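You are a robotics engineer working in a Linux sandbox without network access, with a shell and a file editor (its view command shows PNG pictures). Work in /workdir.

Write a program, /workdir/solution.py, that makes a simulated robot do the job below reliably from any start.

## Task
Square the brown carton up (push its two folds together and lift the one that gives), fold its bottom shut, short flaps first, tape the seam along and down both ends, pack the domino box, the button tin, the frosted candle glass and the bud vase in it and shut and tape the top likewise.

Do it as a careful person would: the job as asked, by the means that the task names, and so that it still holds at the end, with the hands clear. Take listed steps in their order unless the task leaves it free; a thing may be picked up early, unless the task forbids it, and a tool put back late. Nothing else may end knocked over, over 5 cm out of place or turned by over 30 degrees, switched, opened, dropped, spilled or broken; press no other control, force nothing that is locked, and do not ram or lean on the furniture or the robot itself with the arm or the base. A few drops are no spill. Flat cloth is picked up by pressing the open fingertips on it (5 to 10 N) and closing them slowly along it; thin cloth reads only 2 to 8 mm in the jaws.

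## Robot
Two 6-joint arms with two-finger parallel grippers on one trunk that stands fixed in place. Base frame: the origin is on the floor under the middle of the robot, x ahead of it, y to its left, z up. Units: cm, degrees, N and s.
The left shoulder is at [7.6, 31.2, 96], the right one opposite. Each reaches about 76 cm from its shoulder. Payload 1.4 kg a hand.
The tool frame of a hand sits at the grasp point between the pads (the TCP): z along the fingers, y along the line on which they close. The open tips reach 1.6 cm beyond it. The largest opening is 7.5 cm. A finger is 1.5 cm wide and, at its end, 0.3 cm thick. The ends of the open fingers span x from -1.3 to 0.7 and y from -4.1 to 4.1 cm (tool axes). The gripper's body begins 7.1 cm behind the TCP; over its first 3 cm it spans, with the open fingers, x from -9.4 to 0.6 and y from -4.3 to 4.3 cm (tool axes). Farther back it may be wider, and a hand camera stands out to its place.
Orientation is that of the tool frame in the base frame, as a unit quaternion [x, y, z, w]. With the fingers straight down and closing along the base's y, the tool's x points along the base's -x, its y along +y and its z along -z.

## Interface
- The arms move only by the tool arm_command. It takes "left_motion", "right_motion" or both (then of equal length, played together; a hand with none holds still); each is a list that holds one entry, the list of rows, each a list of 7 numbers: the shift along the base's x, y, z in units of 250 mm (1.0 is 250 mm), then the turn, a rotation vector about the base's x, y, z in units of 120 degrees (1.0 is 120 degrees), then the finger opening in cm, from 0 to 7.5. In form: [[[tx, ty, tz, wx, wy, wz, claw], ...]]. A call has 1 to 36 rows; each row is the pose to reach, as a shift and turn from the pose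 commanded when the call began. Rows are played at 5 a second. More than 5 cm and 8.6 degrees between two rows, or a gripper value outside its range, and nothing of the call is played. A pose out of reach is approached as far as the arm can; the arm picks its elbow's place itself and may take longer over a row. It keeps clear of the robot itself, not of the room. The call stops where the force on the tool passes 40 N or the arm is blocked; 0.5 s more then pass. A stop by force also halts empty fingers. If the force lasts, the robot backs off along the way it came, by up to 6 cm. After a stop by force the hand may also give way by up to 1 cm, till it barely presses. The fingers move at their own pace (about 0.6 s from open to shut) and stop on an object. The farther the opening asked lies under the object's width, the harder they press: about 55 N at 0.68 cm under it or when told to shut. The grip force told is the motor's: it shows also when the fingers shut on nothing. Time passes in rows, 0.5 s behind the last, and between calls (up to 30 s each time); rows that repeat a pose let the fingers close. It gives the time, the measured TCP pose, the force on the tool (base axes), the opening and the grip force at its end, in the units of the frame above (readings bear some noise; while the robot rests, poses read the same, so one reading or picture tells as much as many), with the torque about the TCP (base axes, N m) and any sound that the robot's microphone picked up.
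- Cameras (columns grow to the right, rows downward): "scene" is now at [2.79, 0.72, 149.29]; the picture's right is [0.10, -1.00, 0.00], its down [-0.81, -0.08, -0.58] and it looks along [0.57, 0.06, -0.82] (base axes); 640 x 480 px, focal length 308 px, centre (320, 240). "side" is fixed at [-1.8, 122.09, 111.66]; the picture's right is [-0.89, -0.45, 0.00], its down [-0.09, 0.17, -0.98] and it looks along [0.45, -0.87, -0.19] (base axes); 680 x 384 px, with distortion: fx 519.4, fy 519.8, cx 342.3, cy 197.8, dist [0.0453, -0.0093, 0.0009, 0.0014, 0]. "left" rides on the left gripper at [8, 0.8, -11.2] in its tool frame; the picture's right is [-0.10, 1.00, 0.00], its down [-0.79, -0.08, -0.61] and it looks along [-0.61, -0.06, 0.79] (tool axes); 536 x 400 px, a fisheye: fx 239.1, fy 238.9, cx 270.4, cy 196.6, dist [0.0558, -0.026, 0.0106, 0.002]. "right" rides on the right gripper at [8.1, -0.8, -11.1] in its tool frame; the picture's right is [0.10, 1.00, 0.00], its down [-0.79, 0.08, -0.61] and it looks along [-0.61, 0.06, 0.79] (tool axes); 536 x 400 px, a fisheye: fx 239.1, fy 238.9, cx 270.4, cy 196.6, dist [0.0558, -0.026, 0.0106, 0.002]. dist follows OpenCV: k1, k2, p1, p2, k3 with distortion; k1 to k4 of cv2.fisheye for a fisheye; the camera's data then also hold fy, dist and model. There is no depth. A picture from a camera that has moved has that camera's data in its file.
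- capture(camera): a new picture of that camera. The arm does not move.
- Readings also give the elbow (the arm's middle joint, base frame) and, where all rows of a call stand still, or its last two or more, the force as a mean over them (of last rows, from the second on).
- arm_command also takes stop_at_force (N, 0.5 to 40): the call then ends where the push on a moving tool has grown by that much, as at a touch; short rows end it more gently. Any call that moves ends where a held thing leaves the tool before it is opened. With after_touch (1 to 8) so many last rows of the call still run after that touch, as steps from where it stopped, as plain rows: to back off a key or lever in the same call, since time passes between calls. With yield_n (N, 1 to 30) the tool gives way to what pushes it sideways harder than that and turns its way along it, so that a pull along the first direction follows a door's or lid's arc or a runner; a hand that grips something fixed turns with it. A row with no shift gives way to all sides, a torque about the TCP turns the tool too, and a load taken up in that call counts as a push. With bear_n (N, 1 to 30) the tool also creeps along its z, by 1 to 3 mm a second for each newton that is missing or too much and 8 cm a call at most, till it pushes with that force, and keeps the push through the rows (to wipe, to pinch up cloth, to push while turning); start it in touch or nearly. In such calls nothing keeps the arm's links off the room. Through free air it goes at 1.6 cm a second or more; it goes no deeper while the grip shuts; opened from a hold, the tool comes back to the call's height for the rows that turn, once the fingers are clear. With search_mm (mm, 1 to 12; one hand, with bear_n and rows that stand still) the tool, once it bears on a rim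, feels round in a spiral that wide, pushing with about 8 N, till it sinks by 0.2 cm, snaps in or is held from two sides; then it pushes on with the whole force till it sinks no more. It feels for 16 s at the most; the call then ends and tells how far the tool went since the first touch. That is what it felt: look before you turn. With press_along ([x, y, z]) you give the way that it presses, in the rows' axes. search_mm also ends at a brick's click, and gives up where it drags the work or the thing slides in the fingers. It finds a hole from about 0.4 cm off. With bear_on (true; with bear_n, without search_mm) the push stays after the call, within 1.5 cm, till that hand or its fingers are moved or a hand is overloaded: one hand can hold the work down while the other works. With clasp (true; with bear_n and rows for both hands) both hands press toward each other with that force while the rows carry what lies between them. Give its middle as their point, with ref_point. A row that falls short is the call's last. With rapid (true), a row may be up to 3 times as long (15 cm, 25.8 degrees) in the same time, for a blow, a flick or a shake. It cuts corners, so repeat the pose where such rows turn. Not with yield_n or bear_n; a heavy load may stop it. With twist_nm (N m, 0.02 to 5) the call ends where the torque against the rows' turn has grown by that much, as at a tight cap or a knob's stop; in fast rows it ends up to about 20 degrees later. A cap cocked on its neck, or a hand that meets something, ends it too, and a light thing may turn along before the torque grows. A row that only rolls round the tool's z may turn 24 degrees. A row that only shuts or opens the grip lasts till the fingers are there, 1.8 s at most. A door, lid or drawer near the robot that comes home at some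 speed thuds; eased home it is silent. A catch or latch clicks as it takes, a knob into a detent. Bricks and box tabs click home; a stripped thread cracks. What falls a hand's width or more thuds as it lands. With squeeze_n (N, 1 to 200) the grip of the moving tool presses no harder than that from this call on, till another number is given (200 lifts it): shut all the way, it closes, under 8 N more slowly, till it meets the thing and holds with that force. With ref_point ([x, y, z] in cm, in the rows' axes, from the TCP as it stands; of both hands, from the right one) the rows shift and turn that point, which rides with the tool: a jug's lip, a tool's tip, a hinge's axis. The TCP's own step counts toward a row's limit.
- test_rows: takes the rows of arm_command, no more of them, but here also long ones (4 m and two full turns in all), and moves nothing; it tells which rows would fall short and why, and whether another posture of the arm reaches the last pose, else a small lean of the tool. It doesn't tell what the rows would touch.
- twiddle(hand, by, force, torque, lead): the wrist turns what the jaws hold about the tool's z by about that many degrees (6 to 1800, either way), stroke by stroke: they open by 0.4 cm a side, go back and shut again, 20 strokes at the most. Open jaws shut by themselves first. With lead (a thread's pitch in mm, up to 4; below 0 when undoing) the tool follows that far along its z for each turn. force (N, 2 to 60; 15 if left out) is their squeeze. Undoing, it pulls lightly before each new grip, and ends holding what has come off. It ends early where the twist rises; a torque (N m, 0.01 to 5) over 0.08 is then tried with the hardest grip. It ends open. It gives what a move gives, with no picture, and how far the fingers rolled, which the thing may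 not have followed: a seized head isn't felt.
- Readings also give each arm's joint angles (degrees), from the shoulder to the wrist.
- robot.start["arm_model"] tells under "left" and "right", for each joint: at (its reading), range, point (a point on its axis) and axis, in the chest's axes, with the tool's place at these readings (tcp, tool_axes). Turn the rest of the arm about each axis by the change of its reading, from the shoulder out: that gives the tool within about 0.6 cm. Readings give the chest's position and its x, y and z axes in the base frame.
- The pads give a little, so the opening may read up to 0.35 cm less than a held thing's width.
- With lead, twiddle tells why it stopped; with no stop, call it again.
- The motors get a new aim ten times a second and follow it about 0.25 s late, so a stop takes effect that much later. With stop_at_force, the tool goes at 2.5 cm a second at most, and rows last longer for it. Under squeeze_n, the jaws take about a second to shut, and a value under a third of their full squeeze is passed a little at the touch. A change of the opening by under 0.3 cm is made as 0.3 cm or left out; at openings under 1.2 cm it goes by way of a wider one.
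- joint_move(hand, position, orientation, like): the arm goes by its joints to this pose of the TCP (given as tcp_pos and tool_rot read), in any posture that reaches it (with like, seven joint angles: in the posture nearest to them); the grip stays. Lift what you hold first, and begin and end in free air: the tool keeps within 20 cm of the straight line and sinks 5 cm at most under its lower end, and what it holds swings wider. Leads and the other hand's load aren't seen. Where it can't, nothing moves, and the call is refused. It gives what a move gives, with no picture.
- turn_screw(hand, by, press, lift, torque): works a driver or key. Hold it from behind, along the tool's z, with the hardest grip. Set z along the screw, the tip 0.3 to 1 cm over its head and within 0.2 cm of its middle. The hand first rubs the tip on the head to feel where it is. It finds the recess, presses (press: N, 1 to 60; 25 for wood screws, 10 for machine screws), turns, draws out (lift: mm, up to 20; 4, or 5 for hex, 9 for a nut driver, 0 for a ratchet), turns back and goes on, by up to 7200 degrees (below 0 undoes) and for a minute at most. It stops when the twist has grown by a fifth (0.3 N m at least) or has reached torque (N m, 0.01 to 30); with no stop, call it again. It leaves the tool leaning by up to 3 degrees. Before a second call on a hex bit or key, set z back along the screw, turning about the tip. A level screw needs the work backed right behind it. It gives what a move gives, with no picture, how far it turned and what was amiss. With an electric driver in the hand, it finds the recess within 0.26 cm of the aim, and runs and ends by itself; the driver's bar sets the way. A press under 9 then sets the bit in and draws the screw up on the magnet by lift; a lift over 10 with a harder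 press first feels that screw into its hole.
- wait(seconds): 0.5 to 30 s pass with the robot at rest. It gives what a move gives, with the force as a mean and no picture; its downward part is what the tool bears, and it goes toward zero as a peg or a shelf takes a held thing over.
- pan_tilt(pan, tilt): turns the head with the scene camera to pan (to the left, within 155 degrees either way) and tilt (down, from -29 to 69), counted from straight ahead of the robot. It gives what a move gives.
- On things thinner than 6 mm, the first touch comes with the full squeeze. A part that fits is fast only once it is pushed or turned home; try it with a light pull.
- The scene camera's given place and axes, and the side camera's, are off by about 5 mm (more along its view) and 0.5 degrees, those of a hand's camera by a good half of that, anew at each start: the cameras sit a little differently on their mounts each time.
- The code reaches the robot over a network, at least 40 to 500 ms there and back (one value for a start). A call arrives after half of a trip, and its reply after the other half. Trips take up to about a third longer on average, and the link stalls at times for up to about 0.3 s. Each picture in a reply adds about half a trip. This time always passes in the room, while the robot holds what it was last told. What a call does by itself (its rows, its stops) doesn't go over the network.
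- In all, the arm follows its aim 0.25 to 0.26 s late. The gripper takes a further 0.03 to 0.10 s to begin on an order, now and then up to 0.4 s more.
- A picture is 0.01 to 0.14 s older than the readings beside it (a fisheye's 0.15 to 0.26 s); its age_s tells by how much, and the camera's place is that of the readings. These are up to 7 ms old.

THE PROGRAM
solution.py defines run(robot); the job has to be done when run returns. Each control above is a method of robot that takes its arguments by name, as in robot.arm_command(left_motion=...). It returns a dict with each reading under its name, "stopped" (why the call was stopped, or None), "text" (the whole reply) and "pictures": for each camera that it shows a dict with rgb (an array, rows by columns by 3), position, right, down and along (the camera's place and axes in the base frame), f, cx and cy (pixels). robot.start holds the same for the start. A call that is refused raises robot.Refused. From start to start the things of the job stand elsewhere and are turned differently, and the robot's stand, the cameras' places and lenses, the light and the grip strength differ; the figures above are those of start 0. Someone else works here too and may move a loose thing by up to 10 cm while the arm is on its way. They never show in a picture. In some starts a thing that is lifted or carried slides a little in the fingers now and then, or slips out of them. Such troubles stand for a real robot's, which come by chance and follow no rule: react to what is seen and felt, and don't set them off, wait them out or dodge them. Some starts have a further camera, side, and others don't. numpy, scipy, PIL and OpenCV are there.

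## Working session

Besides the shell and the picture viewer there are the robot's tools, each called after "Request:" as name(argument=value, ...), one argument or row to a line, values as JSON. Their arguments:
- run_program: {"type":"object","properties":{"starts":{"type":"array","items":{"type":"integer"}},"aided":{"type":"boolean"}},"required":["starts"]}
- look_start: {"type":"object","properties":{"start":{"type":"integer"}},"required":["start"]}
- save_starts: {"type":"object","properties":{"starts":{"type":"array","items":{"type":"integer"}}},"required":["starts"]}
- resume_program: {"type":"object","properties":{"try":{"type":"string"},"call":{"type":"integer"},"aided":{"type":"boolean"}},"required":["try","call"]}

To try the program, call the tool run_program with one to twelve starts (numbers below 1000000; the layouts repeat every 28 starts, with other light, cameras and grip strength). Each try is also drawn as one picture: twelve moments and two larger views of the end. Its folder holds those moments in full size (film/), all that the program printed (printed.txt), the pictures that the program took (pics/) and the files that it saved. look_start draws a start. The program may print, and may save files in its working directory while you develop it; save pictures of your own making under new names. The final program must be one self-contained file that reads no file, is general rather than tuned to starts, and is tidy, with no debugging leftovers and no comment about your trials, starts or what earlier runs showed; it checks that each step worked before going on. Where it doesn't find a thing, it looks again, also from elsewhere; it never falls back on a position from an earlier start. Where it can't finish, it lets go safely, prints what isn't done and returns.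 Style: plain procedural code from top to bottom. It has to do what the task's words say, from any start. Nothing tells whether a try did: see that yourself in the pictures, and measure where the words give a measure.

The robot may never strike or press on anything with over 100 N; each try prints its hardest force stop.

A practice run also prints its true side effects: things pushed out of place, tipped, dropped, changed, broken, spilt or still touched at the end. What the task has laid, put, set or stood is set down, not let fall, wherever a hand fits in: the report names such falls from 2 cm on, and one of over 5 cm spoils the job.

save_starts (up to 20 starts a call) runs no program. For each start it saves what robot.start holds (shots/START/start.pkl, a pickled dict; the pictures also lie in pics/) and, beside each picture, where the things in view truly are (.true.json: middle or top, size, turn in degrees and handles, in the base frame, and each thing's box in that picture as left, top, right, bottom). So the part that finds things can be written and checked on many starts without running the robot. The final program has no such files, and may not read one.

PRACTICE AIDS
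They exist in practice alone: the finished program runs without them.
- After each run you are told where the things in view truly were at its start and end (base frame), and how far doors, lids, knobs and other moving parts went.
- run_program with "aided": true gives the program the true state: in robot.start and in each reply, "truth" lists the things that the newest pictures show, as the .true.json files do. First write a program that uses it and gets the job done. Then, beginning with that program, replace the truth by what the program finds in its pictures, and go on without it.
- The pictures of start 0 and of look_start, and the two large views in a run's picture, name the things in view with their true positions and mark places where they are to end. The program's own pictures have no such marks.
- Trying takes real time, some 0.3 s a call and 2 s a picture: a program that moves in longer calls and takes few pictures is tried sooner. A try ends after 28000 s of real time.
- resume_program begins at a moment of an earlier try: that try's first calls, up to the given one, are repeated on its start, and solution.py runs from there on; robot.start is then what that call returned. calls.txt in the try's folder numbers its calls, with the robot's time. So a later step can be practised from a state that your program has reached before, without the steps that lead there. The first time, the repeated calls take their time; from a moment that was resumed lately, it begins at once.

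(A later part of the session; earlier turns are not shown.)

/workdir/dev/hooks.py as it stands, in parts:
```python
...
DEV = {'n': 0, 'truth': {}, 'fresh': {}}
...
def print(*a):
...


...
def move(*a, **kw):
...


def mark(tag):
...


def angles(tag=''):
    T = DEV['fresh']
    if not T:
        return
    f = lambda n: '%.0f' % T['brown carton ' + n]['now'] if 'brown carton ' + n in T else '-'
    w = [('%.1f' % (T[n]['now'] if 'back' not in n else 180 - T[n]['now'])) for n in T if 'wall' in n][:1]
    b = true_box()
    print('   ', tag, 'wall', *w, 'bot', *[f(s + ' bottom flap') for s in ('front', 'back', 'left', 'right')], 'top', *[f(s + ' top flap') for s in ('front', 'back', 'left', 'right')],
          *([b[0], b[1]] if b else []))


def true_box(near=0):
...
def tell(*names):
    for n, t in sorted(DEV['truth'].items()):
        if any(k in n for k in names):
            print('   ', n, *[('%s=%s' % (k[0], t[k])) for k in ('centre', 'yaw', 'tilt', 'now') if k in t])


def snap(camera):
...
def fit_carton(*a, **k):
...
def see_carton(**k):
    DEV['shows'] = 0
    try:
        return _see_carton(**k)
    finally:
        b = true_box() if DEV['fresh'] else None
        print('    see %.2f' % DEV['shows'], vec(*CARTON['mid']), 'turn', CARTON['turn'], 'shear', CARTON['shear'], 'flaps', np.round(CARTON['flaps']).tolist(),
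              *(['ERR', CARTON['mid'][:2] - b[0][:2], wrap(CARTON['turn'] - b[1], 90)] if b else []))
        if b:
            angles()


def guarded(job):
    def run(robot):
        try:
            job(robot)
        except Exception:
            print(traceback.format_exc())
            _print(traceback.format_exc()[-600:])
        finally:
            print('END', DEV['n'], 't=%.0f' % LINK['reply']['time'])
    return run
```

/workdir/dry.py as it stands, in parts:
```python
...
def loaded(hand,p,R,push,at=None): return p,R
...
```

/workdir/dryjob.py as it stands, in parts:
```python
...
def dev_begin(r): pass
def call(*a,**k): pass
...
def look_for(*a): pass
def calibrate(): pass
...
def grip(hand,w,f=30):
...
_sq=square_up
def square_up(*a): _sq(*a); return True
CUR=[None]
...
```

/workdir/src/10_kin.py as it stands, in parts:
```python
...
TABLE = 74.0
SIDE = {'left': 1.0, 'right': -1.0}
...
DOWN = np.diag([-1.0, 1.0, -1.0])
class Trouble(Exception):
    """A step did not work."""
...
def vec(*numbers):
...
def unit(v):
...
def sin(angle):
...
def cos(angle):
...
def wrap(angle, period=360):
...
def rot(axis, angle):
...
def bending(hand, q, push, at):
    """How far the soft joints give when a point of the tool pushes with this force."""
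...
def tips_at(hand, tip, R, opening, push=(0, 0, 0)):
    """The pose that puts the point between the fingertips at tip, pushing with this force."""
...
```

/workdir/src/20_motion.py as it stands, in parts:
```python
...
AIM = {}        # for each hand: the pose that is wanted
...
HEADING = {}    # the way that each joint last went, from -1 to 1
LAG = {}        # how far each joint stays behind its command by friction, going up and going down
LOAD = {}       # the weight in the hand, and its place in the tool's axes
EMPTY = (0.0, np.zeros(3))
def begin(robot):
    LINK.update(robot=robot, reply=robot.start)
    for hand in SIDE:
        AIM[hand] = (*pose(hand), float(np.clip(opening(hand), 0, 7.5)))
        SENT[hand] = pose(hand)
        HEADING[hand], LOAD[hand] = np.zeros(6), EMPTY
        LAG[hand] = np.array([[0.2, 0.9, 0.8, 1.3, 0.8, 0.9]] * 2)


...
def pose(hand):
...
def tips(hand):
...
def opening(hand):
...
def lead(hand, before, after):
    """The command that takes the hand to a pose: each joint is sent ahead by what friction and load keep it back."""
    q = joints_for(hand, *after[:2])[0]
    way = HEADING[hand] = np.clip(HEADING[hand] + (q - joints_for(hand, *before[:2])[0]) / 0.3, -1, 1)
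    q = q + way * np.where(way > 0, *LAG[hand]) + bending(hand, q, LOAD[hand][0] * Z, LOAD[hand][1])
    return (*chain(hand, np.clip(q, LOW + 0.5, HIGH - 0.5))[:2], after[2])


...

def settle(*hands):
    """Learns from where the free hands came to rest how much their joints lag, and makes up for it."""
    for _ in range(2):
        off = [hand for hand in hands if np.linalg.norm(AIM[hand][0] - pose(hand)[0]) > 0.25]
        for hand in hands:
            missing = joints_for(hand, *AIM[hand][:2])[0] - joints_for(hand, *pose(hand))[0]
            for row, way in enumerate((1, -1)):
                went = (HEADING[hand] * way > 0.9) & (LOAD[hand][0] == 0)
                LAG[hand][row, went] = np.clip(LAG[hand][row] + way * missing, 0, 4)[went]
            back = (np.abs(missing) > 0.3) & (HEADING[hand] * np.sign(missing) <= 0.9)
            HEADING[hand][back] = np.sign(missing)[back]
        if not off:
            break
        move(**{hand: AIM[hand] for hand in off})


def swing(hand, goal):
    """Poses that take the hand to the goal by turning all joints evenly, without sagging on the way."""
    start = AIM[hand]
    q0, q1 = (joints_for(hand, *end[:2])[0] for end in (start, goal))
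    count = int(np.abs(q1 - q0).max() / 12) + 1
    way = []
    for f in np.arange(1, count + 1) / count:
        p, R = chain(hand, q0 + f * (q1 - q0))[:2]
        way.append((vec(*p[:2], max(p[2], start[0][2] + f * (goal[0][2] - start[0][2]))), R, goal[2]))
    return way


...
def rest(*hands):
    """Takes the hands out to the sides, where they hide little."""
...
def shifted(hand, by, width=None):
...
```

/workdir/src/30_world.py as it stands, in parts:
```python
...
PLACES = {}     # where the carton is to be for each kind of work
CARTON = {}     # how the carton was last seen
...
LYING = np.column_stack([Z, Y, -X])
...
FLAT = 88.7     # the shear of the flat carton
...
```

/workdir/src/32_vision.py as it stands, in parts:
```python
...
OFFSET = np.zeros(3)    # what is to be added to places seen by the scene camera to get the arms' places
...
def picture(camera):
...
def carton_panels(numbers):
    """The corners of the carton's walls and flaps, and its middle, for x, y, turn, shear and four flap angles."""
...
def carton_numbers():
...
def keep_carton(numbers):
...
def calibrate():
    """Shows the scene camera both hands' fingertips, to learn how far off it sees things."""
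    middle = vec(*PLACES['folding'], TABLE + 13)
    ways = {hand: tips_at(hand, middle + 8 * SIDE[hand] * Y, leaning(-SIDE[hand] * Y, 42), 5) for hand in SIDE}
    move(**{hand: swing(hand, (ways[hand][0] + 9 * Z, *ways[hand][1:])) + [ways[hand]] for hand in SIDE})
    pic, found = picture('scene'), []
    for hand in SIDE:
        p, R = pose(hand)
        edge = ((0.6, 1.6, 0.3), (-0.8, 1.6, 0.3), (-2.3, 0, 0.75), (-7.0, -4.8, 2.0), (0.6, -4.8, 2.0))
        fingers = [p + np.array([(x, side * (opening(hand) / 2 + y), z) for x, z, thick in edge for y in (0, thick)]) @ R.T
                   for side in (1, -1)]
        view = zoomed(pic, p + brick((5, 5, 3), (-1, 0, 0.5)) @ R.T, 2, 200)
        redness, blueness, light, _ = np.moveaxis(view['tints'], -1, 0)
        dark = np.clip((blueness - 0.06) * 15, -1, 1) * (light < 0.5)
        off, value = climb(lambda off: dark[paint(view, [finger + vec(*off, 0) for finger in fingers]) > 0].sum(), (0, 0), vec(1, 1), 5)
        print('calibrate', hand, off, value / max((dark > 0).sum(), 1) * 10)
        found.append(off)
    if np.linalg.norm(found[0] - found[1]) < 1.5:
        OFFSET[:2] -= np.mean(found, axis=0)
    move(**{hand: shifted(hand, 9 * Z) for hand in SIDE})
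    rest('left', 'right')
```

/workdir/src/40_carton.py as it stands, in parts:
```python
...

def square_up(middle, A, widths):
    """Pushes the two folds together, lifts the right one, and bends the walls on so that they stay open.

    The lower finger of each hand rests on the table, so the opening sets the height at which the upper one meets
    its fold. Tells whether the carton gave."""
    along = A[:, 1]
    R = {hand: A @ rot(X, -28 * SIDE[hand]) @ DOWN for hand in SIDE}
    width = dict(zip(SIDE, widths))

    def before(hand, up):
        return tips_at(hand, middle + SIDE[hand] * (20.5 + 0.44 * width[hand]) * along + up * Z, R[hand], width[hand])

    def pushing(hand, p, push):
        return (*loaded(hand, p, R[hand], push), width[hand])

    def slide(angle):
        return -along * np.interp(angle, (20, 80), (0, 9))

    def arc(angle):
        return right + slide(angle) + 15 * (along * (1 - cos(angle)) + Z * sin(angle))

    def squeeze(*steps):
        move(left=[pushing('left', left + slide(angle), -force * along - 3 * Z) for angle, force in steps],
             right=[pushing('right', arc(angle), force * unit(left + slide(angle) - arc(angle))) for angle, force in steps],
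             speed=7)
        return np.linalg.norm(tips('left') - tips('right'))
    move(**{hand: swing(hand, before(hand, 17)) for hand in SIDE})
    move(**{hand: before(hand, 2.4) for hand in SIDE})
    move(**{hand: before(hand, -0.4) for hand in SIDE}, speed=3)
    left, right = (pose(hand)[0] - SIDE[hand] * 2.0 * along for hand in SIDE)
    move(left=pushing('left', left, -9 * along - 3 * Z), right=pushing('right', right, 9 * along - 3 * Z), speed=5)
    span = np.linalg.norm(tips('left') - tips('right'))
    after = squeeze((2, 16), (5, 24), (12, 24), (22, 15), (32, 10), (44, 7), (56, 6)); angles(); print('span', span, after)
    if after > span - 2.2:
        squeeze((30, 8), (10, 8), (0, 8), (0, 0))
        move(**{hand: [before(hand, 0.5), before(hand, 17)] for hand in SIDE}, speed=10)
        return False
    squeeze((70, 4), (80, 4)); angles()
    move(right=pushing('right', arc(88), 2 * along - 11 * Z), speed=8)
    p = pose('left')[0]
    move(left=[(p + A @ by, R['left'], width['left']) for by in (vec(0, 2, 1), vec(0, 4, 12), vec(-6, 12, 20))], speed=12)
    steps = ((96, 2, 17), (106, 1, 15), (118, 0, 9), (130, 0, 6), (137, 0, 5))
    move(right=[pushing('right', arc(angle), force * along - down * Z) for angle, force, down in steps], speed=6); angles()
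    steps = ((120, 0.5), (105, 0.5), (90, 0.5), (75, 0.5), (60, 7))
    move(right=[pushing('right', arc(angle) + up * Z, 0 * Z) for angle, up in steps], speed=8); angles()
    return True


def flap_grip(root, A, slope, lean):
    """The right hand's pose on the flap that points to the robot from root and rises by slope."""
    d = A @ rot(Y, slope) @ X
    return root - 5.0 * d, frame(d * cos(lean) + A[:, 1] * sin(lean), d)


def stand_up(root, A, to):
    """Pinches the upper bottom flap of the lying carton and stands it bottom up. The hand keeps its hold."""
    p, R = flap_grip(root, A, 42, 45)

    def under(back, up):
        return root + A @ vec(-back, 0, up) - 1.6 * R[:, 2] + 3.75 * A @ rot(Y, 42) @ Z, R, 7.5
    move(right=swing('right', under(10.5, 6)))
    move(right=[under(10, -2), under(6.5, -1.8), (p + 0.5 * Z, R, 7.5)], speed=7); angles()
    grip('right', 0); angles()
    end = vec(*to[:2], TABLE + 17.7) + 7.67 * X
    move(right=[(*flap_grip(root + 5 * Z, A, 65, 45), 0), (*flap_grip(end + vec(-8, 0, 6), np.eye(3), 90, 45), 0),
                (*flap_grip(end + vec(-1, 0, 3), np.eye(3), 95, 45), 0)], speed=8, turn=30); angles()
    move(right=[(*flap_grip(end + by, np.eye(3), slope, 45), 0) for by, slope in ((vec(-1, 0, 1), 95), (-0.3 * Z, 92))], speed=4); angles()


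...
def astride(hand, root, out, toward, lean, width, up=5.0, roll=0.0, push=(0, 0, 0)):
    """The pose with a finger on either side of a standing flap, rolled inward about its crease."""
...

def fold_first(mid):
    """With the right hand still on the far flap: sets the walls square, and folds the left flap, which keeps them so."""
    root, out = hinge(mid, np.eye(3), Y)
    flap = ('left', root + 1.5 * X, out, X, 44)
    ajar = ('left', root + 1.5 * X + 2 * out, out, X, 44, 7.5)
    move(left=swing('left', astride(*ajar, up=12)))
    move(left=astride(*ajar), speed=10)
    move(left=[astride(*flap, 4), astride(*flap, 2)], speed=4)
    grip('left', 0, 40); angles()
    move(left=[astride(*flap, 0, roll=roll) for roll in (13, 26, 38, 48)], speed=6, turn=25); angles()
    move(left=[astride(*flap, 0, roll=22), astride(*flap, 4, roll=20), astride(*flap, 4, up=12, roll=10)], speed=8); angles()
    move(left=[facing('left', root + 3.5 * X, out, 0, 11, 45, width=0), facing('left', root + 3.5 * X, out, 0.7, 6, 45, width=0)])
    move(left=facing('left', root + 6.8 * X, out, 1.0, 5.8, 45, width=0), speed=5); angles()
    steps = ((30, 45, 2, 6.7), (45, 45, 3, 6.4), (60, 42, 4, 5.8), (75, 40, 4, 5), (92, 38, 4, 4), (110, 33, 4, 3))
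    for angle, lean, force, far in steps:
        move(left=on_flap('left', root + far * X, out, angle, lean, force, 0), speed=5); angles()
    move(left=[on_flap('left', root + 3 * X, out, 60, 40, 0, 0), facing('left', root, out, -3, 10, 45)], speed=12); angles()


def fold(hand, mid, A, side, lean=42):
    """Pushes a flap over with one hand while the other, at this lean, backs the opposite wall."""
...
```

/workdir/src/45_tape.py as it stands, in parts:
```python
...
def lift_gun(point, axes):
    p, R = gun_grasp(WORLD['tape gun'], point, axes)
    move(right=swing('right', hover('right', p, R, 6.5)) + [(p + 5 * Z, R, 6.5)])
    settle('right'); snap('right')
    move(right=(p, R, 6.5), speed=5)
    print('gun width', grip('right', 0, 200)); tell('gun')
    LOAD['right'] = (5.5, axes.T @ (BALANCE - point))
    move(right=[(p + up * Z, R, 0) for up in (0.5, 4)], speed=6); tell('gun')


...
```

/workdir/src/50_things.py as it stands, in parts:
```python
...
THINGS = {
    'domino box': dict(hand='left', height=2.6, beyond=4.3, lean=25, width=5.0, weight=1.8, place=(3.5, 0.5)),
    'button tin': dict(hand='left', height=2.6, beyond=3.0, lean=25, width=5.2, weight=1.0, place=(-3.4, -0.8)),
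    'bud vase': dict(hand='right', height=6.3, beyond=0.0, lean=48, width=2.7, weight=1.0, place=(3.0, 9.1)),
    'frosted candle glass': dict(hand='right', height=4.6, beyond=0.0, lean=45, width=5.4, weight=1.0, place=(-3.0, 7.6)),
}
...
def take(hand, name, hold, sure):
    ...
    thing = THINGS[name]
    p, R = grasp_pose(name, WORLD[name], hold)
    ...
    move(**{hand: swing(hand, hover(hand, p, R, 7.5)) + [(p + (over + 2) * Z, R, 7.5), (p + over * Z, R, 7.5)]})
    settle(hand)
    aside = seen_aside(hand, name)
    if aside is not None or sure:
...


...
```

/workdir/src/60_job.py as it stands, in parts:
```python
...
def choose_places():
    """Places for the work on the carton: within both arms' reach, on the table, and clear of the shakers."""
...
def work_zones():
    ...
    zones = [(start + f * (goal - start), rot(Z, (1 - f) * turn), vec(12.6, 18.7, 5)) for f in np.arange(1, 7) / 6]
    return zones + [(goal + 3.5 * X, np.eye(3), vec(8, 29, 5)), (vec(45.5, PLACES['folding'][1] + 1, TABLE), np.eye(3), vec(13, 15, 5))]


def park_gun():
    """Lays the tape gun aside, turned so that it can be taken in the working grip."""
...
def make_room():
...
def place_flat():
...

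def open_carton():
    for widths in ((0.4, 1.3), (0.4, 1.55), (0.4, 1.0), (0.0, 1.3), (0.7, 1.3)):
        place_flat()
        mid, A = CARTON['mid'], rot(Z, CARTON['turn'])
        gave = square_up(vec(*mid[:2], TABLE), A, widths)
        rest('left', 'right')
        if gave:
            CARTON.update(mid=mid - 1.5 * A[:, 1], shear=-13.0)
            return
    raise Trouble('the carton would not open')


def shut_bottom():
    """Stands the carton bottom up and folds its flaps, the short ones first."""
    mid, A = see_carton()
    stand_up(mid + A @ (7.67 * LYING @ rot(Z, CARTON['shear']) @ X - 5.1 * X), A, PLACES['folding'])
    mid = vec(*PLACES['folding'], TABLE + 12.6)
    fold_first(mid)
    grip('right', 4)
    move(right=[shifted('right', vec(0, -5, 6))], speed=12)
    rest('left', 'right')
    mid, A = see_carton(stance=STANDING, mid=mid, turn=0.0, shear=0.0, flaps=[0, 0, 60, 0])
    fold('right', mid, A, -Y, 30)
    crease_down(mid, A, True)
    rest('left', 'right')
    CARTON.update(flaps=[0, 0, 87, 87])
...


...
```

```bash
cd /workdir && python - <<'E'
import re
s=open('src/20_motion.py').read()
s=s.replace("LAG = {}        # how far each joint stays behind its command by friction, going up and going down\n","")
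s=s.replace("        LAG[hand] = np.array([[0.2, 0.9, 0.8, 1.3, 0.8, 0.9]] * 2)\n","")
s=s.replace("""    q = q + way * np.where(way > 0, *LAG[hand]) + bending(hand, q, LOAD[hand][0] * Z, LOAD[hand][1])
""","""    reach = np.linalg.norm(after[0][:2] - 10 * after[1][:2, 2] - vec(6, 30 * SIDE[hand]))
    lag = vec(0.25, 0.026 * reach, 0.6 if way[2] > 0 else 0.95, 1.2, 0.75, 0.75)
    q = q + way * lag + bending(hand, q, LOAD[hand][0] * Z, LOAD[hand][1])
""")
i,j=s.index("def settle("),s.index("def swing(")
s=s[:i]+s[j:]
open('src/20_motion.py','w').write(s)
for f in ('45_tape','50_things'):
    s=open(f'src/{f}.py').read()
    s=s.replace("    settle('right'); snap('right')\n","    snap('right')\n").replace("    settle(hand)\n","")
    s=s.replace("height=6.3, beyond=0.0, lean=48","height=6.8, beyond=0.0, lean=48")
    open(f'src/{f}.py','w').write(s)
s=open('src/32_vision.py').read()
s=s.replace("np.array([(x, side * (opening(hand) / 2 + y), z) for","np.array([(x, side * (opening(hand) / 2 + y), z - 1.1) for")
s=s.replace("""    if np.linalg.norm(found[0] - found[1]) < 1.5:
        OFFSET[:2] -= np.mean(found, axis=0)""","""    if np.linalg.norm(found[0] - found[1]) < 2.5:
        OFFSET[:2] -= 0.8 * np.mean(found, axis=0)""")
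open('src/32_vision.py','w').write(s)

s=open('src/40_carton.py').read()
i,j=s.index("def square_up("),s.index("def flap_grip(")
s=s[:i]+'''def square_up(middle, A, widths):
    """Pushes the two folds together and lifts the right one, which gives.

    The lower finger of each hand rests on the table, so the opening sets the height at which the upper one meets
    its fold."""
    along = A[:, 1]
    R = {hand: A @ rot(X, -28 * SIDE[hand]) @ DOWN for hand in SIDE}
    width = dict(zip(SIDE, widths))

    def before(hand, up):
        return tips_at(hand, middle + SIDE[hand] * (20.5 + 0.44 * width[hand]) * along + up * Z, R[hand], width[hand])

    def pushing(hand, p, push):
        return (*loaded(hand, p, R[hand], push), width[hand])

    def arc(angle):
        return right + 15 * (along * (1 - cos(angle)) + Z * sin(angle))

    def squeeze(*steps):
        move(left=[pushing('left', left, -force * along - 5 * Z) for angle, force in steps],
             right=[pushing('right', arc(angle), force * unit(left - arc(angle))) for angle, force in steps], speed=7)
        angles(); tell('brown carton$')
        return np.linalg.norm(tips('left') - tips('right'))
    move(**{hand: swing(hand, before(hand, 17)) for hand in SIDE})
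    move(**{hand: before(hand, 2.4) for hand in SIDE})
    move(**{hand: before(hand, -0.4) for hand in SIDE}, speed=3)
    left, right = (pose(hand)[0] for hand in SIDE)
    move(left=pushing('left', left, -along - 5 * Z),
         right=[pushing('right', right + far * along, 2.5 * along - 3 * Z) for far in (0, 4.2)], speed=4)
    left, right = (vec(*pose(hand)[0][:2], p[2]) for hand, p in zip(SIDE, (left, right)))
    span = squeeze((0, 12))
    for force in (19, 28):
        after = squeeze((3, force), (10, force), (16, 12)); print('span', force, span, after)
        if after < span - 1.2:
            squeeze((32, 10), (44, 8), (56, 7), (70, 6), (84, 5))
            squeeze((70, 2), (55, 1), (42, 0))
            move(right=[shifted('right', vec(0, 0, 4) - 3 * along), shifted('right', vec(0, 0, 9) - 4 * along)],
                 left=[before('left', 2), before('left', 17)], speed=12)
            return
    squeeze((8, 8), (0, 8), (0, 0))
    move(**{hand: [before(hand, 0.5), before(hand, 17)] for hand in SIDE}, speed=10)


'''+s[j:]
s=s.replace("def stand_up(root, A, to):","def stand_up(root, A, end):")
s=s.replace("    end = vec(*to[:2], TABLE + 17.7) + 7.67 * X\n","")
s=s.replace('''def fold_first(mid):''','''def bend_walls(mid, shear):
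    """With the right hand still on the far flap: takes the near one, and bends the walls over so that they stay open."""
    def holds(shear, force=0.0, width=0.0, up=5.0):
        across, push = 7.67 * rot(Z, shear) @ X, force * rot(Z, shear) @ Y
        return dict(left=astride('left', mid - across + vec(0, 6, 5.1), -X, -Y, 42, width, up, push=-push),
                    right=(*loaded('right', *flap_grip(mid + across + 4.9 * Z, np.eye(3), 91, 45), push), 0))
    move(left=swing('left', holds(shear, 0, 7.5, 11)['left']))
    move(left=holds(shear, 0, 7.5, 4.5)['left'], speed=8)
    grip('left', 0, 200); angles()
    for steps in (((-30, 2), (-10, 3), (10, 4), (28, 5), (45, 5)), ((30, 2), (15, 0), (0, 0))):
        move(**{hand: [holds(*step, up=4.5)[hand] for step in steps] for hand in SIDE}, speed=5); angles()
    grip('left', 5)
    move(left=holds(0, 0, 5, 12)['left'], speed=10); angles()


def fold_first(mid):''')
open('src/40_carton.py','w').write(s)

s=open('src/60_job.py').read()
i,j=s.index("def open_carton("),s.index("    fold_first(mid)")
s=s[:i]+'''def open_carton():
    for widths in ((0.4, 1.3), (0.4, 1.05), (0.4, 1.55), (0.0, 1.3), (0.7, 1.3), (0.4, 1.3)):
        place_flat()
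        mid, A = CARTON['mid'], rot(Z, CARTON['turn'])
        square_up(vec(*mid[:2], TABLE), A, widths)
        rest('left', 'right')
        pic = picture('scene')
        fits = [fit_carton(pic, vec(*(mid + aside * A[:, 1])[:2], CARTON['turn'], shear, 0, 0, 0, 0), vec(2, 2, 6, step, 0, 0, 0, 0))
                for aside, shear, step in ((1.5, -FLAT, 0), (3.5, -50, 6))]
        print('flat or open', fits); angles()
        keep_carton(max(fits, key=lambda fit: fit[0])[1])
        if CARTON['shear'] > -65:
            return
        CARTON.update(shear=-FLAT)
    raise Trouble('the carton would not open')


def shut_bottom():
    """Stands the carton bottom up and folds its flaps, the short ones first."""
    mid, A = see_carton()
    across = 7.67 * rot(Z, CARTON['shear']) @ X
    root, mid = mid + A @ (LYING @ across - 5.1 * X), vec(*PLACES['folding'], TABLE + 12.6)
    stand_up(root, A, mid + across + 5.1 * Z)
    bend_walls(mid, CARTON['shear']); mark('bent')
'''+s[j:]
s=s.replace("np.eye(3), vec(13, 15, 5))]","np.eye(3), vec(13, 17.5, 5))]")
open('src/60_job.py','w').write(s)

s=open('dev/hooks.py').read()
s=s.replace("if any(k in n for k in names):","if any(k in n + '$' for k in names):")
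s=s.replace("""        b = true_box() if DEV['fresh'] else None
""","""        b = carton_error()
""").replace("['ERR', CARTON['mid'][:2] - b[0][:2], wrap(CARTON['turn'] - b[1], 90)]","['ERR', *b]")
s=s.replace("def guarded(",'''def carton_error():
    P = np.array([t['centre'] for n, t in DEV['fresh'].items() if 'carton' in n and 'inside' not in n])
    if len(P) < 3:
        return None
    M = carton_panels(carton_numbers())[0].mean(1)
    Q = M[np.linalg.norm(P[:, None] - M, axis=2).argmin(1)]
    p, q = (P - P.mean(0))[:, :2], (Q - Q.mean(0))[:, :2]
    return (Q - P).mean(0), np.degrees(np.arctan2((p[:, 0] * q[:, 1] - p[:, 1] * q[:, 0]).sum(), (p * q).sum())), 'max', np.linalg.norm(Q - P, axis=1).max()


def guarded(''')
s=s.replace("""    b = true_box()
    print('   ', tag, 'wall',""","""    b = true_box() if 'brown carton' in T and 'brown carton back wall' in T else None
    if not w:
        return
    print('   ', tag, 'wall',""")
s=s.replace("'top', *[f(s + ' top flap') for s in ('front', 'back', 'left', 'right')],","*(['top'] + [f(s + ' top flap') for s in ('front', 'back', 'left', 'right')] if CARTON.get('shut') else []),")
open('dev/hooks.py','w').write(s)
E
cat dryjob.py; sed -n 1,70p dry.py
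```

```text
exec(open('/workdir/dry.py').read())
import time
OUT=[]
def dev_begin(r): pass
def call(*a,**k): pass
def look(): pass
def look_for(*a): pass
def calibrate(): pass
def seen_aside(*a): return 0*Z
def grip(hand,w,f=30):
    AIM[hand]=(*AIM[hand][:2],w); return THINGS[CUR[0]]['width'] if CUR[0] and not w else w
import pickle; LEAF=pickle.load(open('/workdir/leaf.pkl','rb'))
def see_carton(fresh=True,**k):
    CARTON.update(k); st=CARTON['stance']
    z=TABLE+(0.4 if abs(CARTON['shear'])>80 else 7.6 if st is LYING else 11.35 if st is ON_END else 5.2 if CARTON['shut'] else 12.6)
    CARTON['mid']=vec(*CARTON['mid'][:2],z)
    WORLD['carton']=(CARTON['mid'],CARTON['turn']); SIZE['carton']=(25.2,37.4,1.0) if abs(CARTON['shear'])>80 else (15.7,22.7,17.8)
    return CARTON['mid'],rot(Z,CARTON['turn'])
_sq=square_up
def square_up(*a): _sq(*a); return True
CUR=[None]
def wrapf(n):
    f=globals()[n]
    def g(*a,**k):
        OUT.append(n[:2]+':'+[x for x in a if isinstance(x,str) and x in THINGS][0][:4] if n in('set_down','draw_nearer') else 'drag')
        return f(*a,**k)
    globals()[n]=g
for n in ('set_down','draw_nearer','drag'): wrapf(n)
_take=take
def take(hand,name,hold,sure):
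    CUR[0]=name; OUT.append('~'*(hold[4]!=0)); return _take(hand,name,hold,sure)
_move=move
def move(*a,**k):
    n=len(TRACK); r=_move(*a,**k)
    fs=inspect.stack(0)
    for i in range(n,len(TRACK)):
        t=list(TRACK[i]); t[0]=[f.function for f in fs[1:6]]; t[5]=[fs[1].lineno]; t.append(CUR[0]); TRACK[i]=t
    return r
def audit():
    o={}
    def put(k,v,t):
        k=(k,[f for f in t[0] if f not in('go','squeeze','grip','rise')][0])
        if v<o.get(k,(99,))[0]: o[k]=(v,t[5][0])
    for t in TRACK[::1]:
        tag,A,dev,W,held,line,cur=t
        B={h:allballs(h,A[h]) for h in SIDE}
        gunwork=any(f in tag for f in('lift_gun','lay_gun','tape')) or held
        if held and 'tape' in tag: B['right']=np.vstack([B['right'],gun_balls(*A['right'][:2])])
        b=np.vstack(list(B.values())); low=b[b[:,2]-b[:,3]<96]
        if dev>17 and 'put_in' not in tag or dev>20: put('dev',-dev,t)
        if min(room(h,*A[h][:2]) for h in SIDE)<1: put('room',min(room(h,*A[h][:2]) for h in SIDE),t)
        if len(low):
          for n,(m,yw) in W.items():
            if n==cur and any(f in tag for f in('take','set_down','put_in')) or 'draw_nearer' in tag and n in('button tin','domino box'): continue
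            if n=='carton' and not any(f in tag for f in('pack',)) or n=='carton' and 'put_in' in tag: continue
            if n=='tape gun':
                if not gunwork: put(n,bgap(low,gun_lying((m,yw))),t)
            elif n=='leaflet': put(n,gap_to_block(low,*block_of(n)),t)
            else: put(n,gap_to_block(low,vec(*m[:2],TABLE+SIZE[n][2]/2),rot(Z,yw),vec(*SIZE[n])/2),t)
        if np.linalg.norm(A['left'][0]-A['right'][0])<45: put('arms',bgap(B['left'],B['right'])+1.2,t)
        put('trunk',min(gap_to_trunk(hand_balls(h,*A[h])) for h in SIDE)+1.9,t)
    return ['%s/%s@%d %.1f'%(k[0][:9],k[1],l,v) for k,(v,l) in o.items() if v<1.5]
def setup(s):
    T=truth(s); c,yaw=flat_of(s)
    sh=T.get('tall shaker',{}).get('centre') or list(vec(*T['short shaker']['centre'])+(4,-14,0))
    d,e=round((sh[0]-31.5)/5)*5,round((sh[1]-26)/5)*5
    table(d,e); reset(); OUT.clear()
    WORLD['leaflet']=LEAF[s]; PACKED.clear()
    for n in THINGS: WORLD[n]=(vec(*T[n]['centre']),0 if is_round(n) else T[n]['yaw'])
    A=rot(Z,yaw+90)
    CARTON.clear(); CARTON.update(mid=c-7.5*A[:,1],turn=yaw+90,shear=-FLAT,stance=LYING,shut=False,flaps=[0,0,0,0]); see_carton()
    return d,e
if __name__=='__main__':
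  for s in map(int,sys.argv[1:]):
    de=setup(s); t=time.time()
    try: run(None); r='ok'
    except Trouble as x: r=str(x)
    _print(s,de,r,'%.0fs'%(time.time()-t),*OUT,'|',', '.join(audit()),flush=True)
"""kinematic dry run: perfect robot, records gaps"""
import glob,sys,inspect
from tl import truth,flat_of
exec(''.join(open(f).read() for f in sorted(glob.glob('/workdir/src/*.py'))))
np.set_printoptions(suppress=True,linewidth=200,precision=1)
_print=print
def nop(*a,**k): pass
angles=body=tell=mark=roll_log=snap=settle=print=nop
def true_aside(*a): return 0
TRACK=[]
def loaded(hand,p,R,push,at=None): return p,R
def pose(hand): return AIM[hand][:2]
def opening(hand): return AIM[hand][2]
def move(left=None,right=None,speed=20.,turn=38.,**how):
    tag=[f.function for f in inspect.stack(0)[1:5]]
    line=[f.lineno for f in inspect.stack(0)[1:3]]
    ways={h:w if isinstance(w,list) else [w] for h,w in (('left',left),('right',right)) if w}
    for k in range(max(map(len,ways.values()))):
        start=dict(AIM); goal={h:w[min(k,len(w)-1)] for h,w in ways.items()}
        n=int(max(rows_apart(start[h],goal[h],2.5,8) for h in ways)+.999) or 1
        for f in np.arange(1,n+1)/n:
            dev=0
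            for h in ways:
                p,R=between(start[h],goal[h],f); Q=reachable(h,p,R); AIM[h]=(p,Q,goal[h][2])
                dev=max(dev,np.linalg.norm(rotvec(Q@R.T)))
            TRACK.append((tag,dict(AIM),dev,dict(WORLD),LOAD['right'][0]>5,line))
    return ''
def gun_balls(p,R):
    pts=[(4.2+2.3*cos(a),0.9+2.3*sin(a),0,2.9) for a in range(0,360,45)]+[(u,-1.72,-0.7,1.8) for u in (-13.5,-11,-8,-5,-2)]
    pts+=[(14.1,-5.1,w,1.3) for w in (-1.7,0,1.7)]+[(12.9,-2.6,w,0.8) for w in (-1.7,1.7)]+[(10,-3,w,1.5) for w in (-1.7,1.5)]
    b=np.array(pts); b[:,:3]=p+(b[:,:3]-HANDLE)@(R@WORKING.T).T
    return b
def gun_lying(place):
    return gun_balls(*gun_grasp(place,HANDLE,WORKING))
def allballs(h,P): return np.vstack([hand_balls(h,*P[:2],P[2]),arm_balls(h,*P[:2])])
def bgap(a,b): return float((np.linalg.norm(a[:,None,:3]-b[None,:,:3],axis=2)-a[:,None,3]-b[None,:,3]).min())
def reset():
    TRACK.clear()
    for h in SIDE: AIM[h]=(vec(31,34*SIDE[h],105),leaning(X,20),7.5); LOAD[h]=EMPTY
def table(d,e):
    WORLD.clear()
    WORLD.update({'tall shaker':(vec(31.5+d,26+e),-81),'short shaker':(vec(27.5+d,40+e),-101),'tape gun':(vec(39.9+d,-40.8+e),6)})
    EDGES.update(near=18+d,right=-62+e,left=58+e,foot=63+d)
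def rate(gun=False,lim=5,where=False):
    o={}
    def put(k,v,line):
        if k not in o or v<o[k][0]: o[k]=(v,line)
    for tag,A,dev,W,held,line in TRACK:
        B={h:allballs(h,A[h]) for h in SIDE}
        if held and gun: B['right']=np.vstack([B['right'],gun_balls(*A['right'][:2])])
        b=np.vstack(list(B.values()))
        put('-dev',-dev,line); put('room',min(room(h,*A[h][:2]) for h in SIDE)+1.9,line)
        put('shaker',min(gap_to_block(b,*block_of(n)) for n in WORLD if 'shaker' in n),line)
        k=(b[:,2]<101)&(abs(b[:,1])<30)
        if k.any(): put('leaf',(((EDGES['foot']-b[k,0])*cos(30)+(b[k,2]-74)*sin(30))-b[k,3]).min(),line)
        if not gun: put('gun',bgap(b,gun_lying(W['tape gun'])),line)
        put('arms',bgap(B['left'],B['right']),line)
        put('trunk',min(gap_to_trunk(hand_balls(h,*A[h])) for h in SIDE),line)
    return ' '.join('%s %.1f%s'%(k,v,'@%d'%l[0] if where else '') for k,(v,l) in o.items() if v<(lim if k!='-dev' else -1))
```

```bash
cd /workdir && python - <<'E'
s=open('dryjob.py').read()
s=s.replace("def square_up(*a): _sq(*a); return True","""def picture(c): return None
def fit_carton(pic,start,steps): return (start[3]>-80)*1.0,start
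def tips(h): return AIM[h][0]""").replace("_sq=square_up\n","")
open('dryjob.py','w').write(s)
E
./py dryjob.py 2 3 7 2>&1 | tail -5
cat > dev/sq.py <<'E'


def run(robot):
    dev_begin(robot)
    rest('left', 'right')
    call('pan_tilt', pan=0, tilt=55)
    look_for('carton', 'tape gun', 'tall shaker')
    choose_places()
    calibrate()
    look_for('carton', 'tape gun', *THINGS)
    park_gun(); make_room(); mark('room')
    open_carton(); mark('open')
    shut_bottom(); mark('bottom')
    see_carton()


run = guarded(run)
E
python build.py dev/sq.py
```

```text
2 (15, 0) ok 3s drag  se:domi  se:butt  se:fros     | 
3 (0, 0) ok 5s  se:domi  se:bud   se:fros drag     | tall shak/tip_over@879 1.1
7 (15, -10) no way to take hold of the button tin 22s  se:domi  se:fros drag dr:butt  se:bud    se:butt  se:butt  se:butt  se:butt  se:butt  se:butt  se:butt | dev/tape@980 -18.0, carton/take@1167 -0.6
```

Request:
run_program(
  starts=[30,58,5,3],
  aided=true,
)

```text
start 30: the program ran to its end; ended at 222 s after 113 calls; force stops 0; side effects: none; picture: runs/098_start30/film.png
truly, at the start (base frame, cm): brown carton middle [45.9, 0.6, 74.2], turned -94.0 degrees; domino box middle [76.9, 38.0, 75.7], turned -177.0 degrees; brown carton inside top [41.4, 0.9, 81.8], turned -94.0 degrees; button tin middle [66.2, 24.9, 75.7], turned 152.0 degrees; frosted candle glass middle [71.4, -9.8, 77.2], turned 155.0 degrees; bud vase middle [73.3, -26.9, 77.6], turned -66.0 degrees; brown carton back bottom flap middle [35.9, -13.7, 75.1], turned to 0.0 degrees (shut 90.0, open 0.0); brown carton front bottom flap middle [37.0, 1.2, 74.2], turned to 0.0 degrees (shut 90.0, open 0.0); brown carton left bottom flap middle [37.6, 4.7, 74.8], turned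 to 0.0 degrees (shut 90.0, open 0.0); short shaker middle [42.5, 40.0, 76.7], turned -101.0 degrees; brown carton back wall middle [44.7, -14.4, 75.1], turned to 178.0 degrees (shut 90.0, open 0.0); brown carton left wall middle [46.1, 4.1, 74.8], turned to 2.0 degrees (shut 90.0, open 0.0); tall shaker middle [46.5, 26.0, 78.7], turned -81.0 degrees; brown carton back top flap middle [53.6, -15.0, 75.1], turned to 0.0 degrees (shut 90.0, open 0.0); brown carton front top flap middle [54.7, -0.1, 74.2], turned to 0.0 degrees (shut 90.0, open 0.0); brown carton left top flap middle [54.6, 3.4, 74.8], turned to 0.0 degrees (shut 90.0, open 0.0)
truly, at the end (base frame, cm): brown carton middle [46.8, -0.5, 74.2], turned -88.0 degrees; domino box middle [76.9, 38.0, 75.7], turned -177.0 degrees; brown carton inside top [42.4, -0.6, 81.8], turned -88.0 degrees; button tin middle [66.2, 24.9, 75.7], turned 152.0 degrees; frosted candle glass middle [71.4, -9.8, 77.2], turned 155.0 degrees; bud vase middle [73.3, -26.9, 77.6], turned -66.0 degrees; short shaker middle [42.5, 40.0, 76.7], turned -101.0 degrees; tall shaker middle [46.5, 26.0, 78.7], turned -81.0 degrees; red tape gun middle [52.4, -49.2, 76.9], turned 46.0 degrees; brown carton right bottom flap middle [39.0, -19.2, 74.5], turned to 0.0 degrees (shut 90.0, open 0.0); brown carton back bottom flap middle [38.4, -15.7, 75.2], turned to 0.0 degrees (shut 90.0, open 0.0); brown carton back wall middle [47.3, -15.4, 75.2], turned to 177.4 degrees (shut 90.0, open 0.0)
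truly, parts that move: brown carton back bottom flap turns from 90 (shut) to 0 (open) degrees: 0 at the start, 0 to 0 on the way, 0 at the end; brown carton front bottom flap turns from 90 (shut) to 0 (open) degrees: 0 at the start, 0 to 0.1 on the way, 0.1 at the end; brown carton left bottom flap turns from 90 (shut) to 0 (open) degrees: 0 at the start, 0 to 0 on the way, 0 at the end; brown carton back wall turns from 90 (shut) to 0 (open) degrees: 178 at the start, 163.8 to 178 on the way, 177.4 at the end; brown carton left wall turns from 90 (shut) to 0 (open) degrees: 2 at the start, 2 to 16.2 on the way, 2.6 at the end; brown carton back top flap turns from 90 (shut) to 0 (open) degrees: 0 at the start, 0 to 0 on the way, 0 at the end; brown carton front top flap turns from 90 (shut) to 0 (open) degrees: 0 at the start, 0 to 0.1 on the way, 0.1 at the end; brown carton left top flap turns from 90 (shut) to 0 (open) degrees: 0 at the start, 0 to 0 on the way, 0 at the end
Traceback (most recent call last):
  File "solution.py", line 1682, in run
    job(robot)
    ~~~^^^^^^^
  File "solution.py", line 1702, in run
    open_carton(); mark('open')
    ~~~~~~~~~~~^^
  File "solution.py", line 1384, in open_carton
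    raise Trouble('the carton would not open')
<run_path>.Trouble: the carton would not open

start 58: the program ran to its end; ended at 221 s after 113 calls; force stops 0; side effects: none; picture: runs/098_start58/film.png
truly, at the start (base frame, cm): brown carton middle [45.9, 0.6, 74.2], turned -94.0 degrees; domino box middle [76.9, 38.0, 75.7], turned -177.0 degrees; brown carton inside top [41.4, 0.9, 81.8], turned -94.0 degrees; button tin middle [66.2, 24.9, 75.7], turned 152.0 degrees; frosted candle glass middle [71.4, -9.8, 77.2], turned 155.0 degrees; bud vase middle [73.3, -26.9, 77.6], turned -66.0 degrees; short shaker middle [42.5, 40.0, 76.7], turned -101.0 degrees; tall shaker middle [46.5, 26.0, 78.7], turned -81.0 degrees; red tape gun middle [54.9, -40.8, 76.9], turned 6.0 degrees; brown carton right bottom flap middle [36.0, -17.3, 74.4], turned to -0.0 degrees (shut 90.0, open 0.0); brown carton back bottom flap middle [35.9, -13.7, 75.1], turned to 0.0 degrees (shut 90.0, open 0.0); brown carton back wall middle [44.7, -14.4, 75.1], turned to 178.0 degrees (shut 90.0, open 0.0)
truly, at the end (base frame, cm): brown carton middle [45.5, 1.2, 74.2], turned -87.0 degrees; domino box middle [76.9, 38.0, 75.7], turned -177.0 degrees; brown carton inside top [41.0, 1.0, 81.8], turned -87.0 degrees; button tin middle [66.2, 24.9, 75.7], turned 152.0 degrees; frosted candle glass middle [71.4, -9.8, 77.2], turned 155.0 degrees; bud vase middle [73.3, -26.9, 77.6], turned -66.0 degrees; short shaker middle [42.5, 40.0, 76.7], turned -101.0 degrees; tall shaker middle [46.5, 26.0, 78.7], turned -81.0 degrees; red tape gun middle [52.4, -48.8, 76.9], turned 46.0 degrees; brown carton right bottom flap middle [38.0, -17.7, 74.5], turned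 to 0.0 degrees (shut 90.0, open 0.0); brown carton back bottom flap middle [37.5, -14.2, 75.2], turned to 0.0 degrees (shut 90.0, open 0.0); brown carton back wall middle [46.3, -13.8, 75.2], turned to 177.5 degrees (shut 90.0, open 0.0)
truly, parts that move: brown carton right bottom flap turns from 90 (shut) to 0 (open) degrees: -0 at the start, -0 to -0 on the way, 0 at the end; brown carton back bottom flap turns from 90 (shut) to 0 (open) degrees: 0 at the start, 0 to 0 on the way, 0 at the end; brown carton back wall turns from 90 (shut) to 0 (open) degrees: 178 at the start, 163.5 to 178 on the way, 177.5 at the end; brown carton left bottom flap turns from 90 (shut) to 0 (open) degrees: 0 at the start, 0 to 0 on the way, 0 at the end; brown carton left wall turns from 90 (shut) to 0 (open) degrees: 2 at the start, 2 to 16.5 on the way, 2.5 at the end; brown carton front bottom flap turns from 90 (shut) to 0 (open) degrees: 0 at the start, 0 to 0.1 on the way, 0.1 at the end; brown carton back top flap turns from 90 (shut) to 0 (open) degrees: 0 at the start, 0 to 0 on the way, 0 at the end; brown carton left top flap turns from 90 (shut) to 0 (open) degrees: 0 at the start, 0 to 0 on the way, 0 at the end
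Traceback (most recent call last):
  File "solution.py", line 1682, in run
    job(robot)
    ~~~^^^^^^^
  File "solution.py", line 1702, in run
    open_carton(); mark('open')
    ~~~~~~~~~~~^^
  File "solution.py", line 1384, in open_carton
    raise Trouble('the carton would not open')
<run_path>.Trouble: the carton would not open

start 5: the program ran to its end; ended at 324 s after 153 calls; force stops 0; side effects: none; picture: runs/098_start5/film.png
truly, at the start (base frame, cm): brown carton middle [40.0, 0.5, 74.2], turned -64.0 degrees; domino box middle [59.5, 24.2, 75.7], turned 39.0 degrees; brown carton inside top [35.9, -1.4, 81.8], turned -64.0 degrees; button tin middle [51.2, 42.5, 75.7], turned -45.0 degrees; frosted candle glass middle [64.0, 0.1, 77.2], turned 93.0 degrees; bud vase middle [61.6, -25.0, 77.6], turned 88.0 degrees; tall shaker middle [41.5, 26.0, 78.7], turned -81.0 degrees; brown carton back bottom flap middle [38.5, -16.8, 75.1], turned to 0.0 degrees (shut 90.0, open 0.0); brown carton front bottom flap middle [31.9, -3.3, 74.2], turned to 0.0 degrees (shut 90.0, open 0.0); brown carton left bottom flap middle [30.8, 0.0, 74.8], turned to 0.0 degrees (shut 90.0, open 0.0); brown carton left wall middle [38.4, 3.7, 74.8], turned to 2.0 degrees (shut 90.0, open 0.0); brown carton back wall middle [46.5, -13.0, 75.1], turned to 178.0 degrees (shut 90.0, open 0.0); brown carton left top flap middle [46.1, 7.4, 74.8], turned to 0.0 degrees (shut 90.0, open 0.0); brown carton front top flap middle [48.0, 4.4, 74.2], turned to 0.0 degrees (shut 90.0, open 0.0); short shaker middle [37.5, 40.0, 76.7], turned -101.0 degrees; brown carton back top flap middle [54.5, -9.1, 75.1], turned to 0.0 degrees (shut 90.0, open 0.0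)
truly, at the end (base frame, cm): domino box middle [58.4, 27.5, 75.7], turned -28.0 degrees; brown carton inside top [40.0, -0.8, 81.8], turned -88.0 degrees; button tin middle [51.2, 42.5, 75.7], turned -45.0 degrees; frosted candle glass middle [64.0, 0.1, 77.2], turned 93.0 degrees; bud vase middle [67.5, -29.1, 77.6], turned 29.0 degrees; short shaker middle [37.5, 40.0, 76.7], turned -101.0 degrees; tall shaker middle [41.5, 26.0, 78.7], turned -81.0 degrees; red tape gun middle [47.9, -49.7, 76.9], turned 46.0 degrees; brown carton right bottom flap middle [36.6, -19.5, 74.7], turned to 0.4 degrees (shut 90.0, open 0.0); brown carton back bottom flap middle [36.1, -16.0, 75.5], turned to -0.0 degrees (shut 90.0, open 0.0); brown carton right wall middle [45.1, -19.2, 74.7], turned to 3.7 degrees (shut 90.0, open 0.0); brown carton back wall middle [45.0, -15.7, 75.5], turned to 176.3 degrees (shut 90.0, open 0.0)
truly, parts that move: brown carton back bottom flap turns from 90 (shut) to 0 (open) degrees: 0 at the start, 0 to 0 on the way, -0 at the end; brown carton front bottom flap turns from 90 (shut) to 0 (open) degrees: 0 at the start, 0 to 0.7 on the way, 0.5 at the end; brown carton left bottom flap turns from 90 (shut) to 0 (open) degrees: 0 at the start, -0.2 to 0 on the way, -0.2 at the end; brown carton left wall turns from 90 (shut) to 0 (open) degrees: 2 at the start, 2 to 17.8 on the way, 3.7 at the end; brown carton back wall turns from 90 (shut) to 0 (open) degrees: 178 at the start, 162.2 to 178 on the way, 176.3 at the end; brown carton left top flap turns from 90 (shut) to 0 (open) degrees: 0 at the start, 0 to 0 on the way, 0 at the end; brown carton front top flap turns from 90 (shut) to 0 (open) degrees: 0 at the start, 0 to 0.1 on the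 way, 0.1 at the end; brown carton back top flap turns from 90 (shut) to 0 (open) degrees: 0 at the start, 0 to 0 on the way, 0 at the end
Traceback (most recent call last):
  File "solution.py", line 1682, in run
    job(robot)
    ~~~^^^^^^^
  File "solution.py", line 1702, in run
    open_carton(); mark('open')
    ~~~~~~~~~~~^^
  File "solution.py", line 1384, in open_carton
    raise Trouble('the carton would not open')
<run_path>.Trouble: the carton would not open

start 3: the program ran to its end; ended at 358 s after 176 calls; force stops 0; side effects: none; picture: runs/098_start3/film.png
truly, at the start (base frame, cm): brown carton middle [34.5, 5.5, 74.2], turned -90.0 degrees; domino box middle [55.8, 20.7, 75.7], turned -171.0 degrees; brown carton inside top [30.0, 5.5, 81.8], turned -90.0 degrees; button tin middle [54.7, 30.5, 75.7], turned 125.0 degrees; frosted candle glass middle [54.8, -4.5, 77.2], turned -79.0 degrees; bud vase middle [51.6, -26.7, 77.6], turned -38.0 degrees; tall shaker middle [31.5, 26.0, 78.7], turned -81.0 degrees; red tape gun middle [39.9, -40.8, 76.9], turned 6.0 degrees; brown carton left wall middle [34.5, 9.0, 74.8], turned to 2.0 degrees (shut 90.0, open 0.0); short shaker middle [27.5, 40.0, 76.7], turned -101.0 degrees; brown carton left bottom flap middle [26.0, 9.0, 74.8], turned to 0.0 degrees (shut 90.0, open 0.0); brown carton left top flap middle [43.0, 9.0, 74.8], turned to 0.0 degrees (shut 90.0, open 0.0); brown carton front bottom flap middle [25.6, 5.5, 74.2], turned to 0.0 degrees (shut 90.0, open 0.0); brown carton front top flap middle [43.4, 5.5, 74.2], turned to 0.0 degrees (shut 90.0, open 0.0); brown carton right bottom flap middle [26.0, -13.0, 74.4], turned to -0.0 degrees (shut 90.0,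 open 0.0); brown carton right wall middle [34.5, -13.0, 74.4], turned to 2.0 degrees (shut 90.0, open 0.0)
truly, at the end (base frame, cm): domino box middle [51.2, 45.5, 75.7], turned -163.0 degrees; brown carton inside top [40.0, 0.2, 81.8], turned -90.0 degrees; button tin middle [54.7, 30.5, 75.7], turned 125.0 degrees; frosted candle glass middle [63.7, -43.9, 77.2], turned 148.0 degrees; bud vase middle [64.2, -32.4, 77.6], turned -130.0 degrees; short shaker middle [27.5, 40.0, 76.7], turned -101.0 degrees; red tape gun middle [38.9, -50.3, 76.9], turned 34.0 degrees; tall shaker middle [31.5, 26.0, 78.7], turned -81.0 degrees; brown carton right bottom flap middle [36.0, -18.3, 74.5], turned to 0.4 degrees (shut 90.0, open 0.0); brown carton back bottom flap middle [35.6, -14.8, 75.1], turned to -0.1 degrees (shut 90.0, open 0.0); brown carton back wall middle [44.5, -14.8, 75.1], turned to 177.8 degrees (shut 90.0, open 0.0)
truly, parts that move: brown carton left wall turns from 90 (shut) to 0 (open) degrees: 2 at the start, 2 to 17.4 on the way, 2.2 at the end; brown carton left bottom flap turns from 90 (shut) to 0 (open) degrees: 0 at the start, 0 to 0.3 on the way, 0.2 at the end; brown carton left top flap turns from 90 (shut) to 0 (open) degrees: 0 at the start, 0 to 0.4 on the way, 0.2 at the end; brown carton front bottom flap turns from 90 (shut) to 0 (open) degrees: 0 at the start, 0 to 0.1 on the way, 0.1 at the end; brown carton front top flap turns from 90 (shut) to 0 (open) degrees: 0 at the start, -0.1 to 0.2 on the way, 0.1 at the end; brown carton right bottom flap turns from 90 (shut) to 0 (open) degrees: -0 at the start, -0 to 0.4 on the way, 0.4 at the end; brown carton right wall turns from 90 (shut) to 0 (open) degrees: 2 at the start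, 2 to 2 on the way, 2 at the end; brown carton right top flap turns from 90 (shut) to 0 (open) degrees: -0 at the start, -0 to 0.5 on the way, 0.5 at the end
Traceback (most recent call last):
  File "solution.py", line 1682, in run
    job(robot)
    ~~~^^^^^^^
  File "solution.py", line 1702, in run
    open_carton(); mark('open')
    ~~~~~~~~~~~^^
  File "solution.py", line 1384, in open_carton
    raise Trouble('the carton would not open')
<run_path>.Trouble: the carton would not open
```

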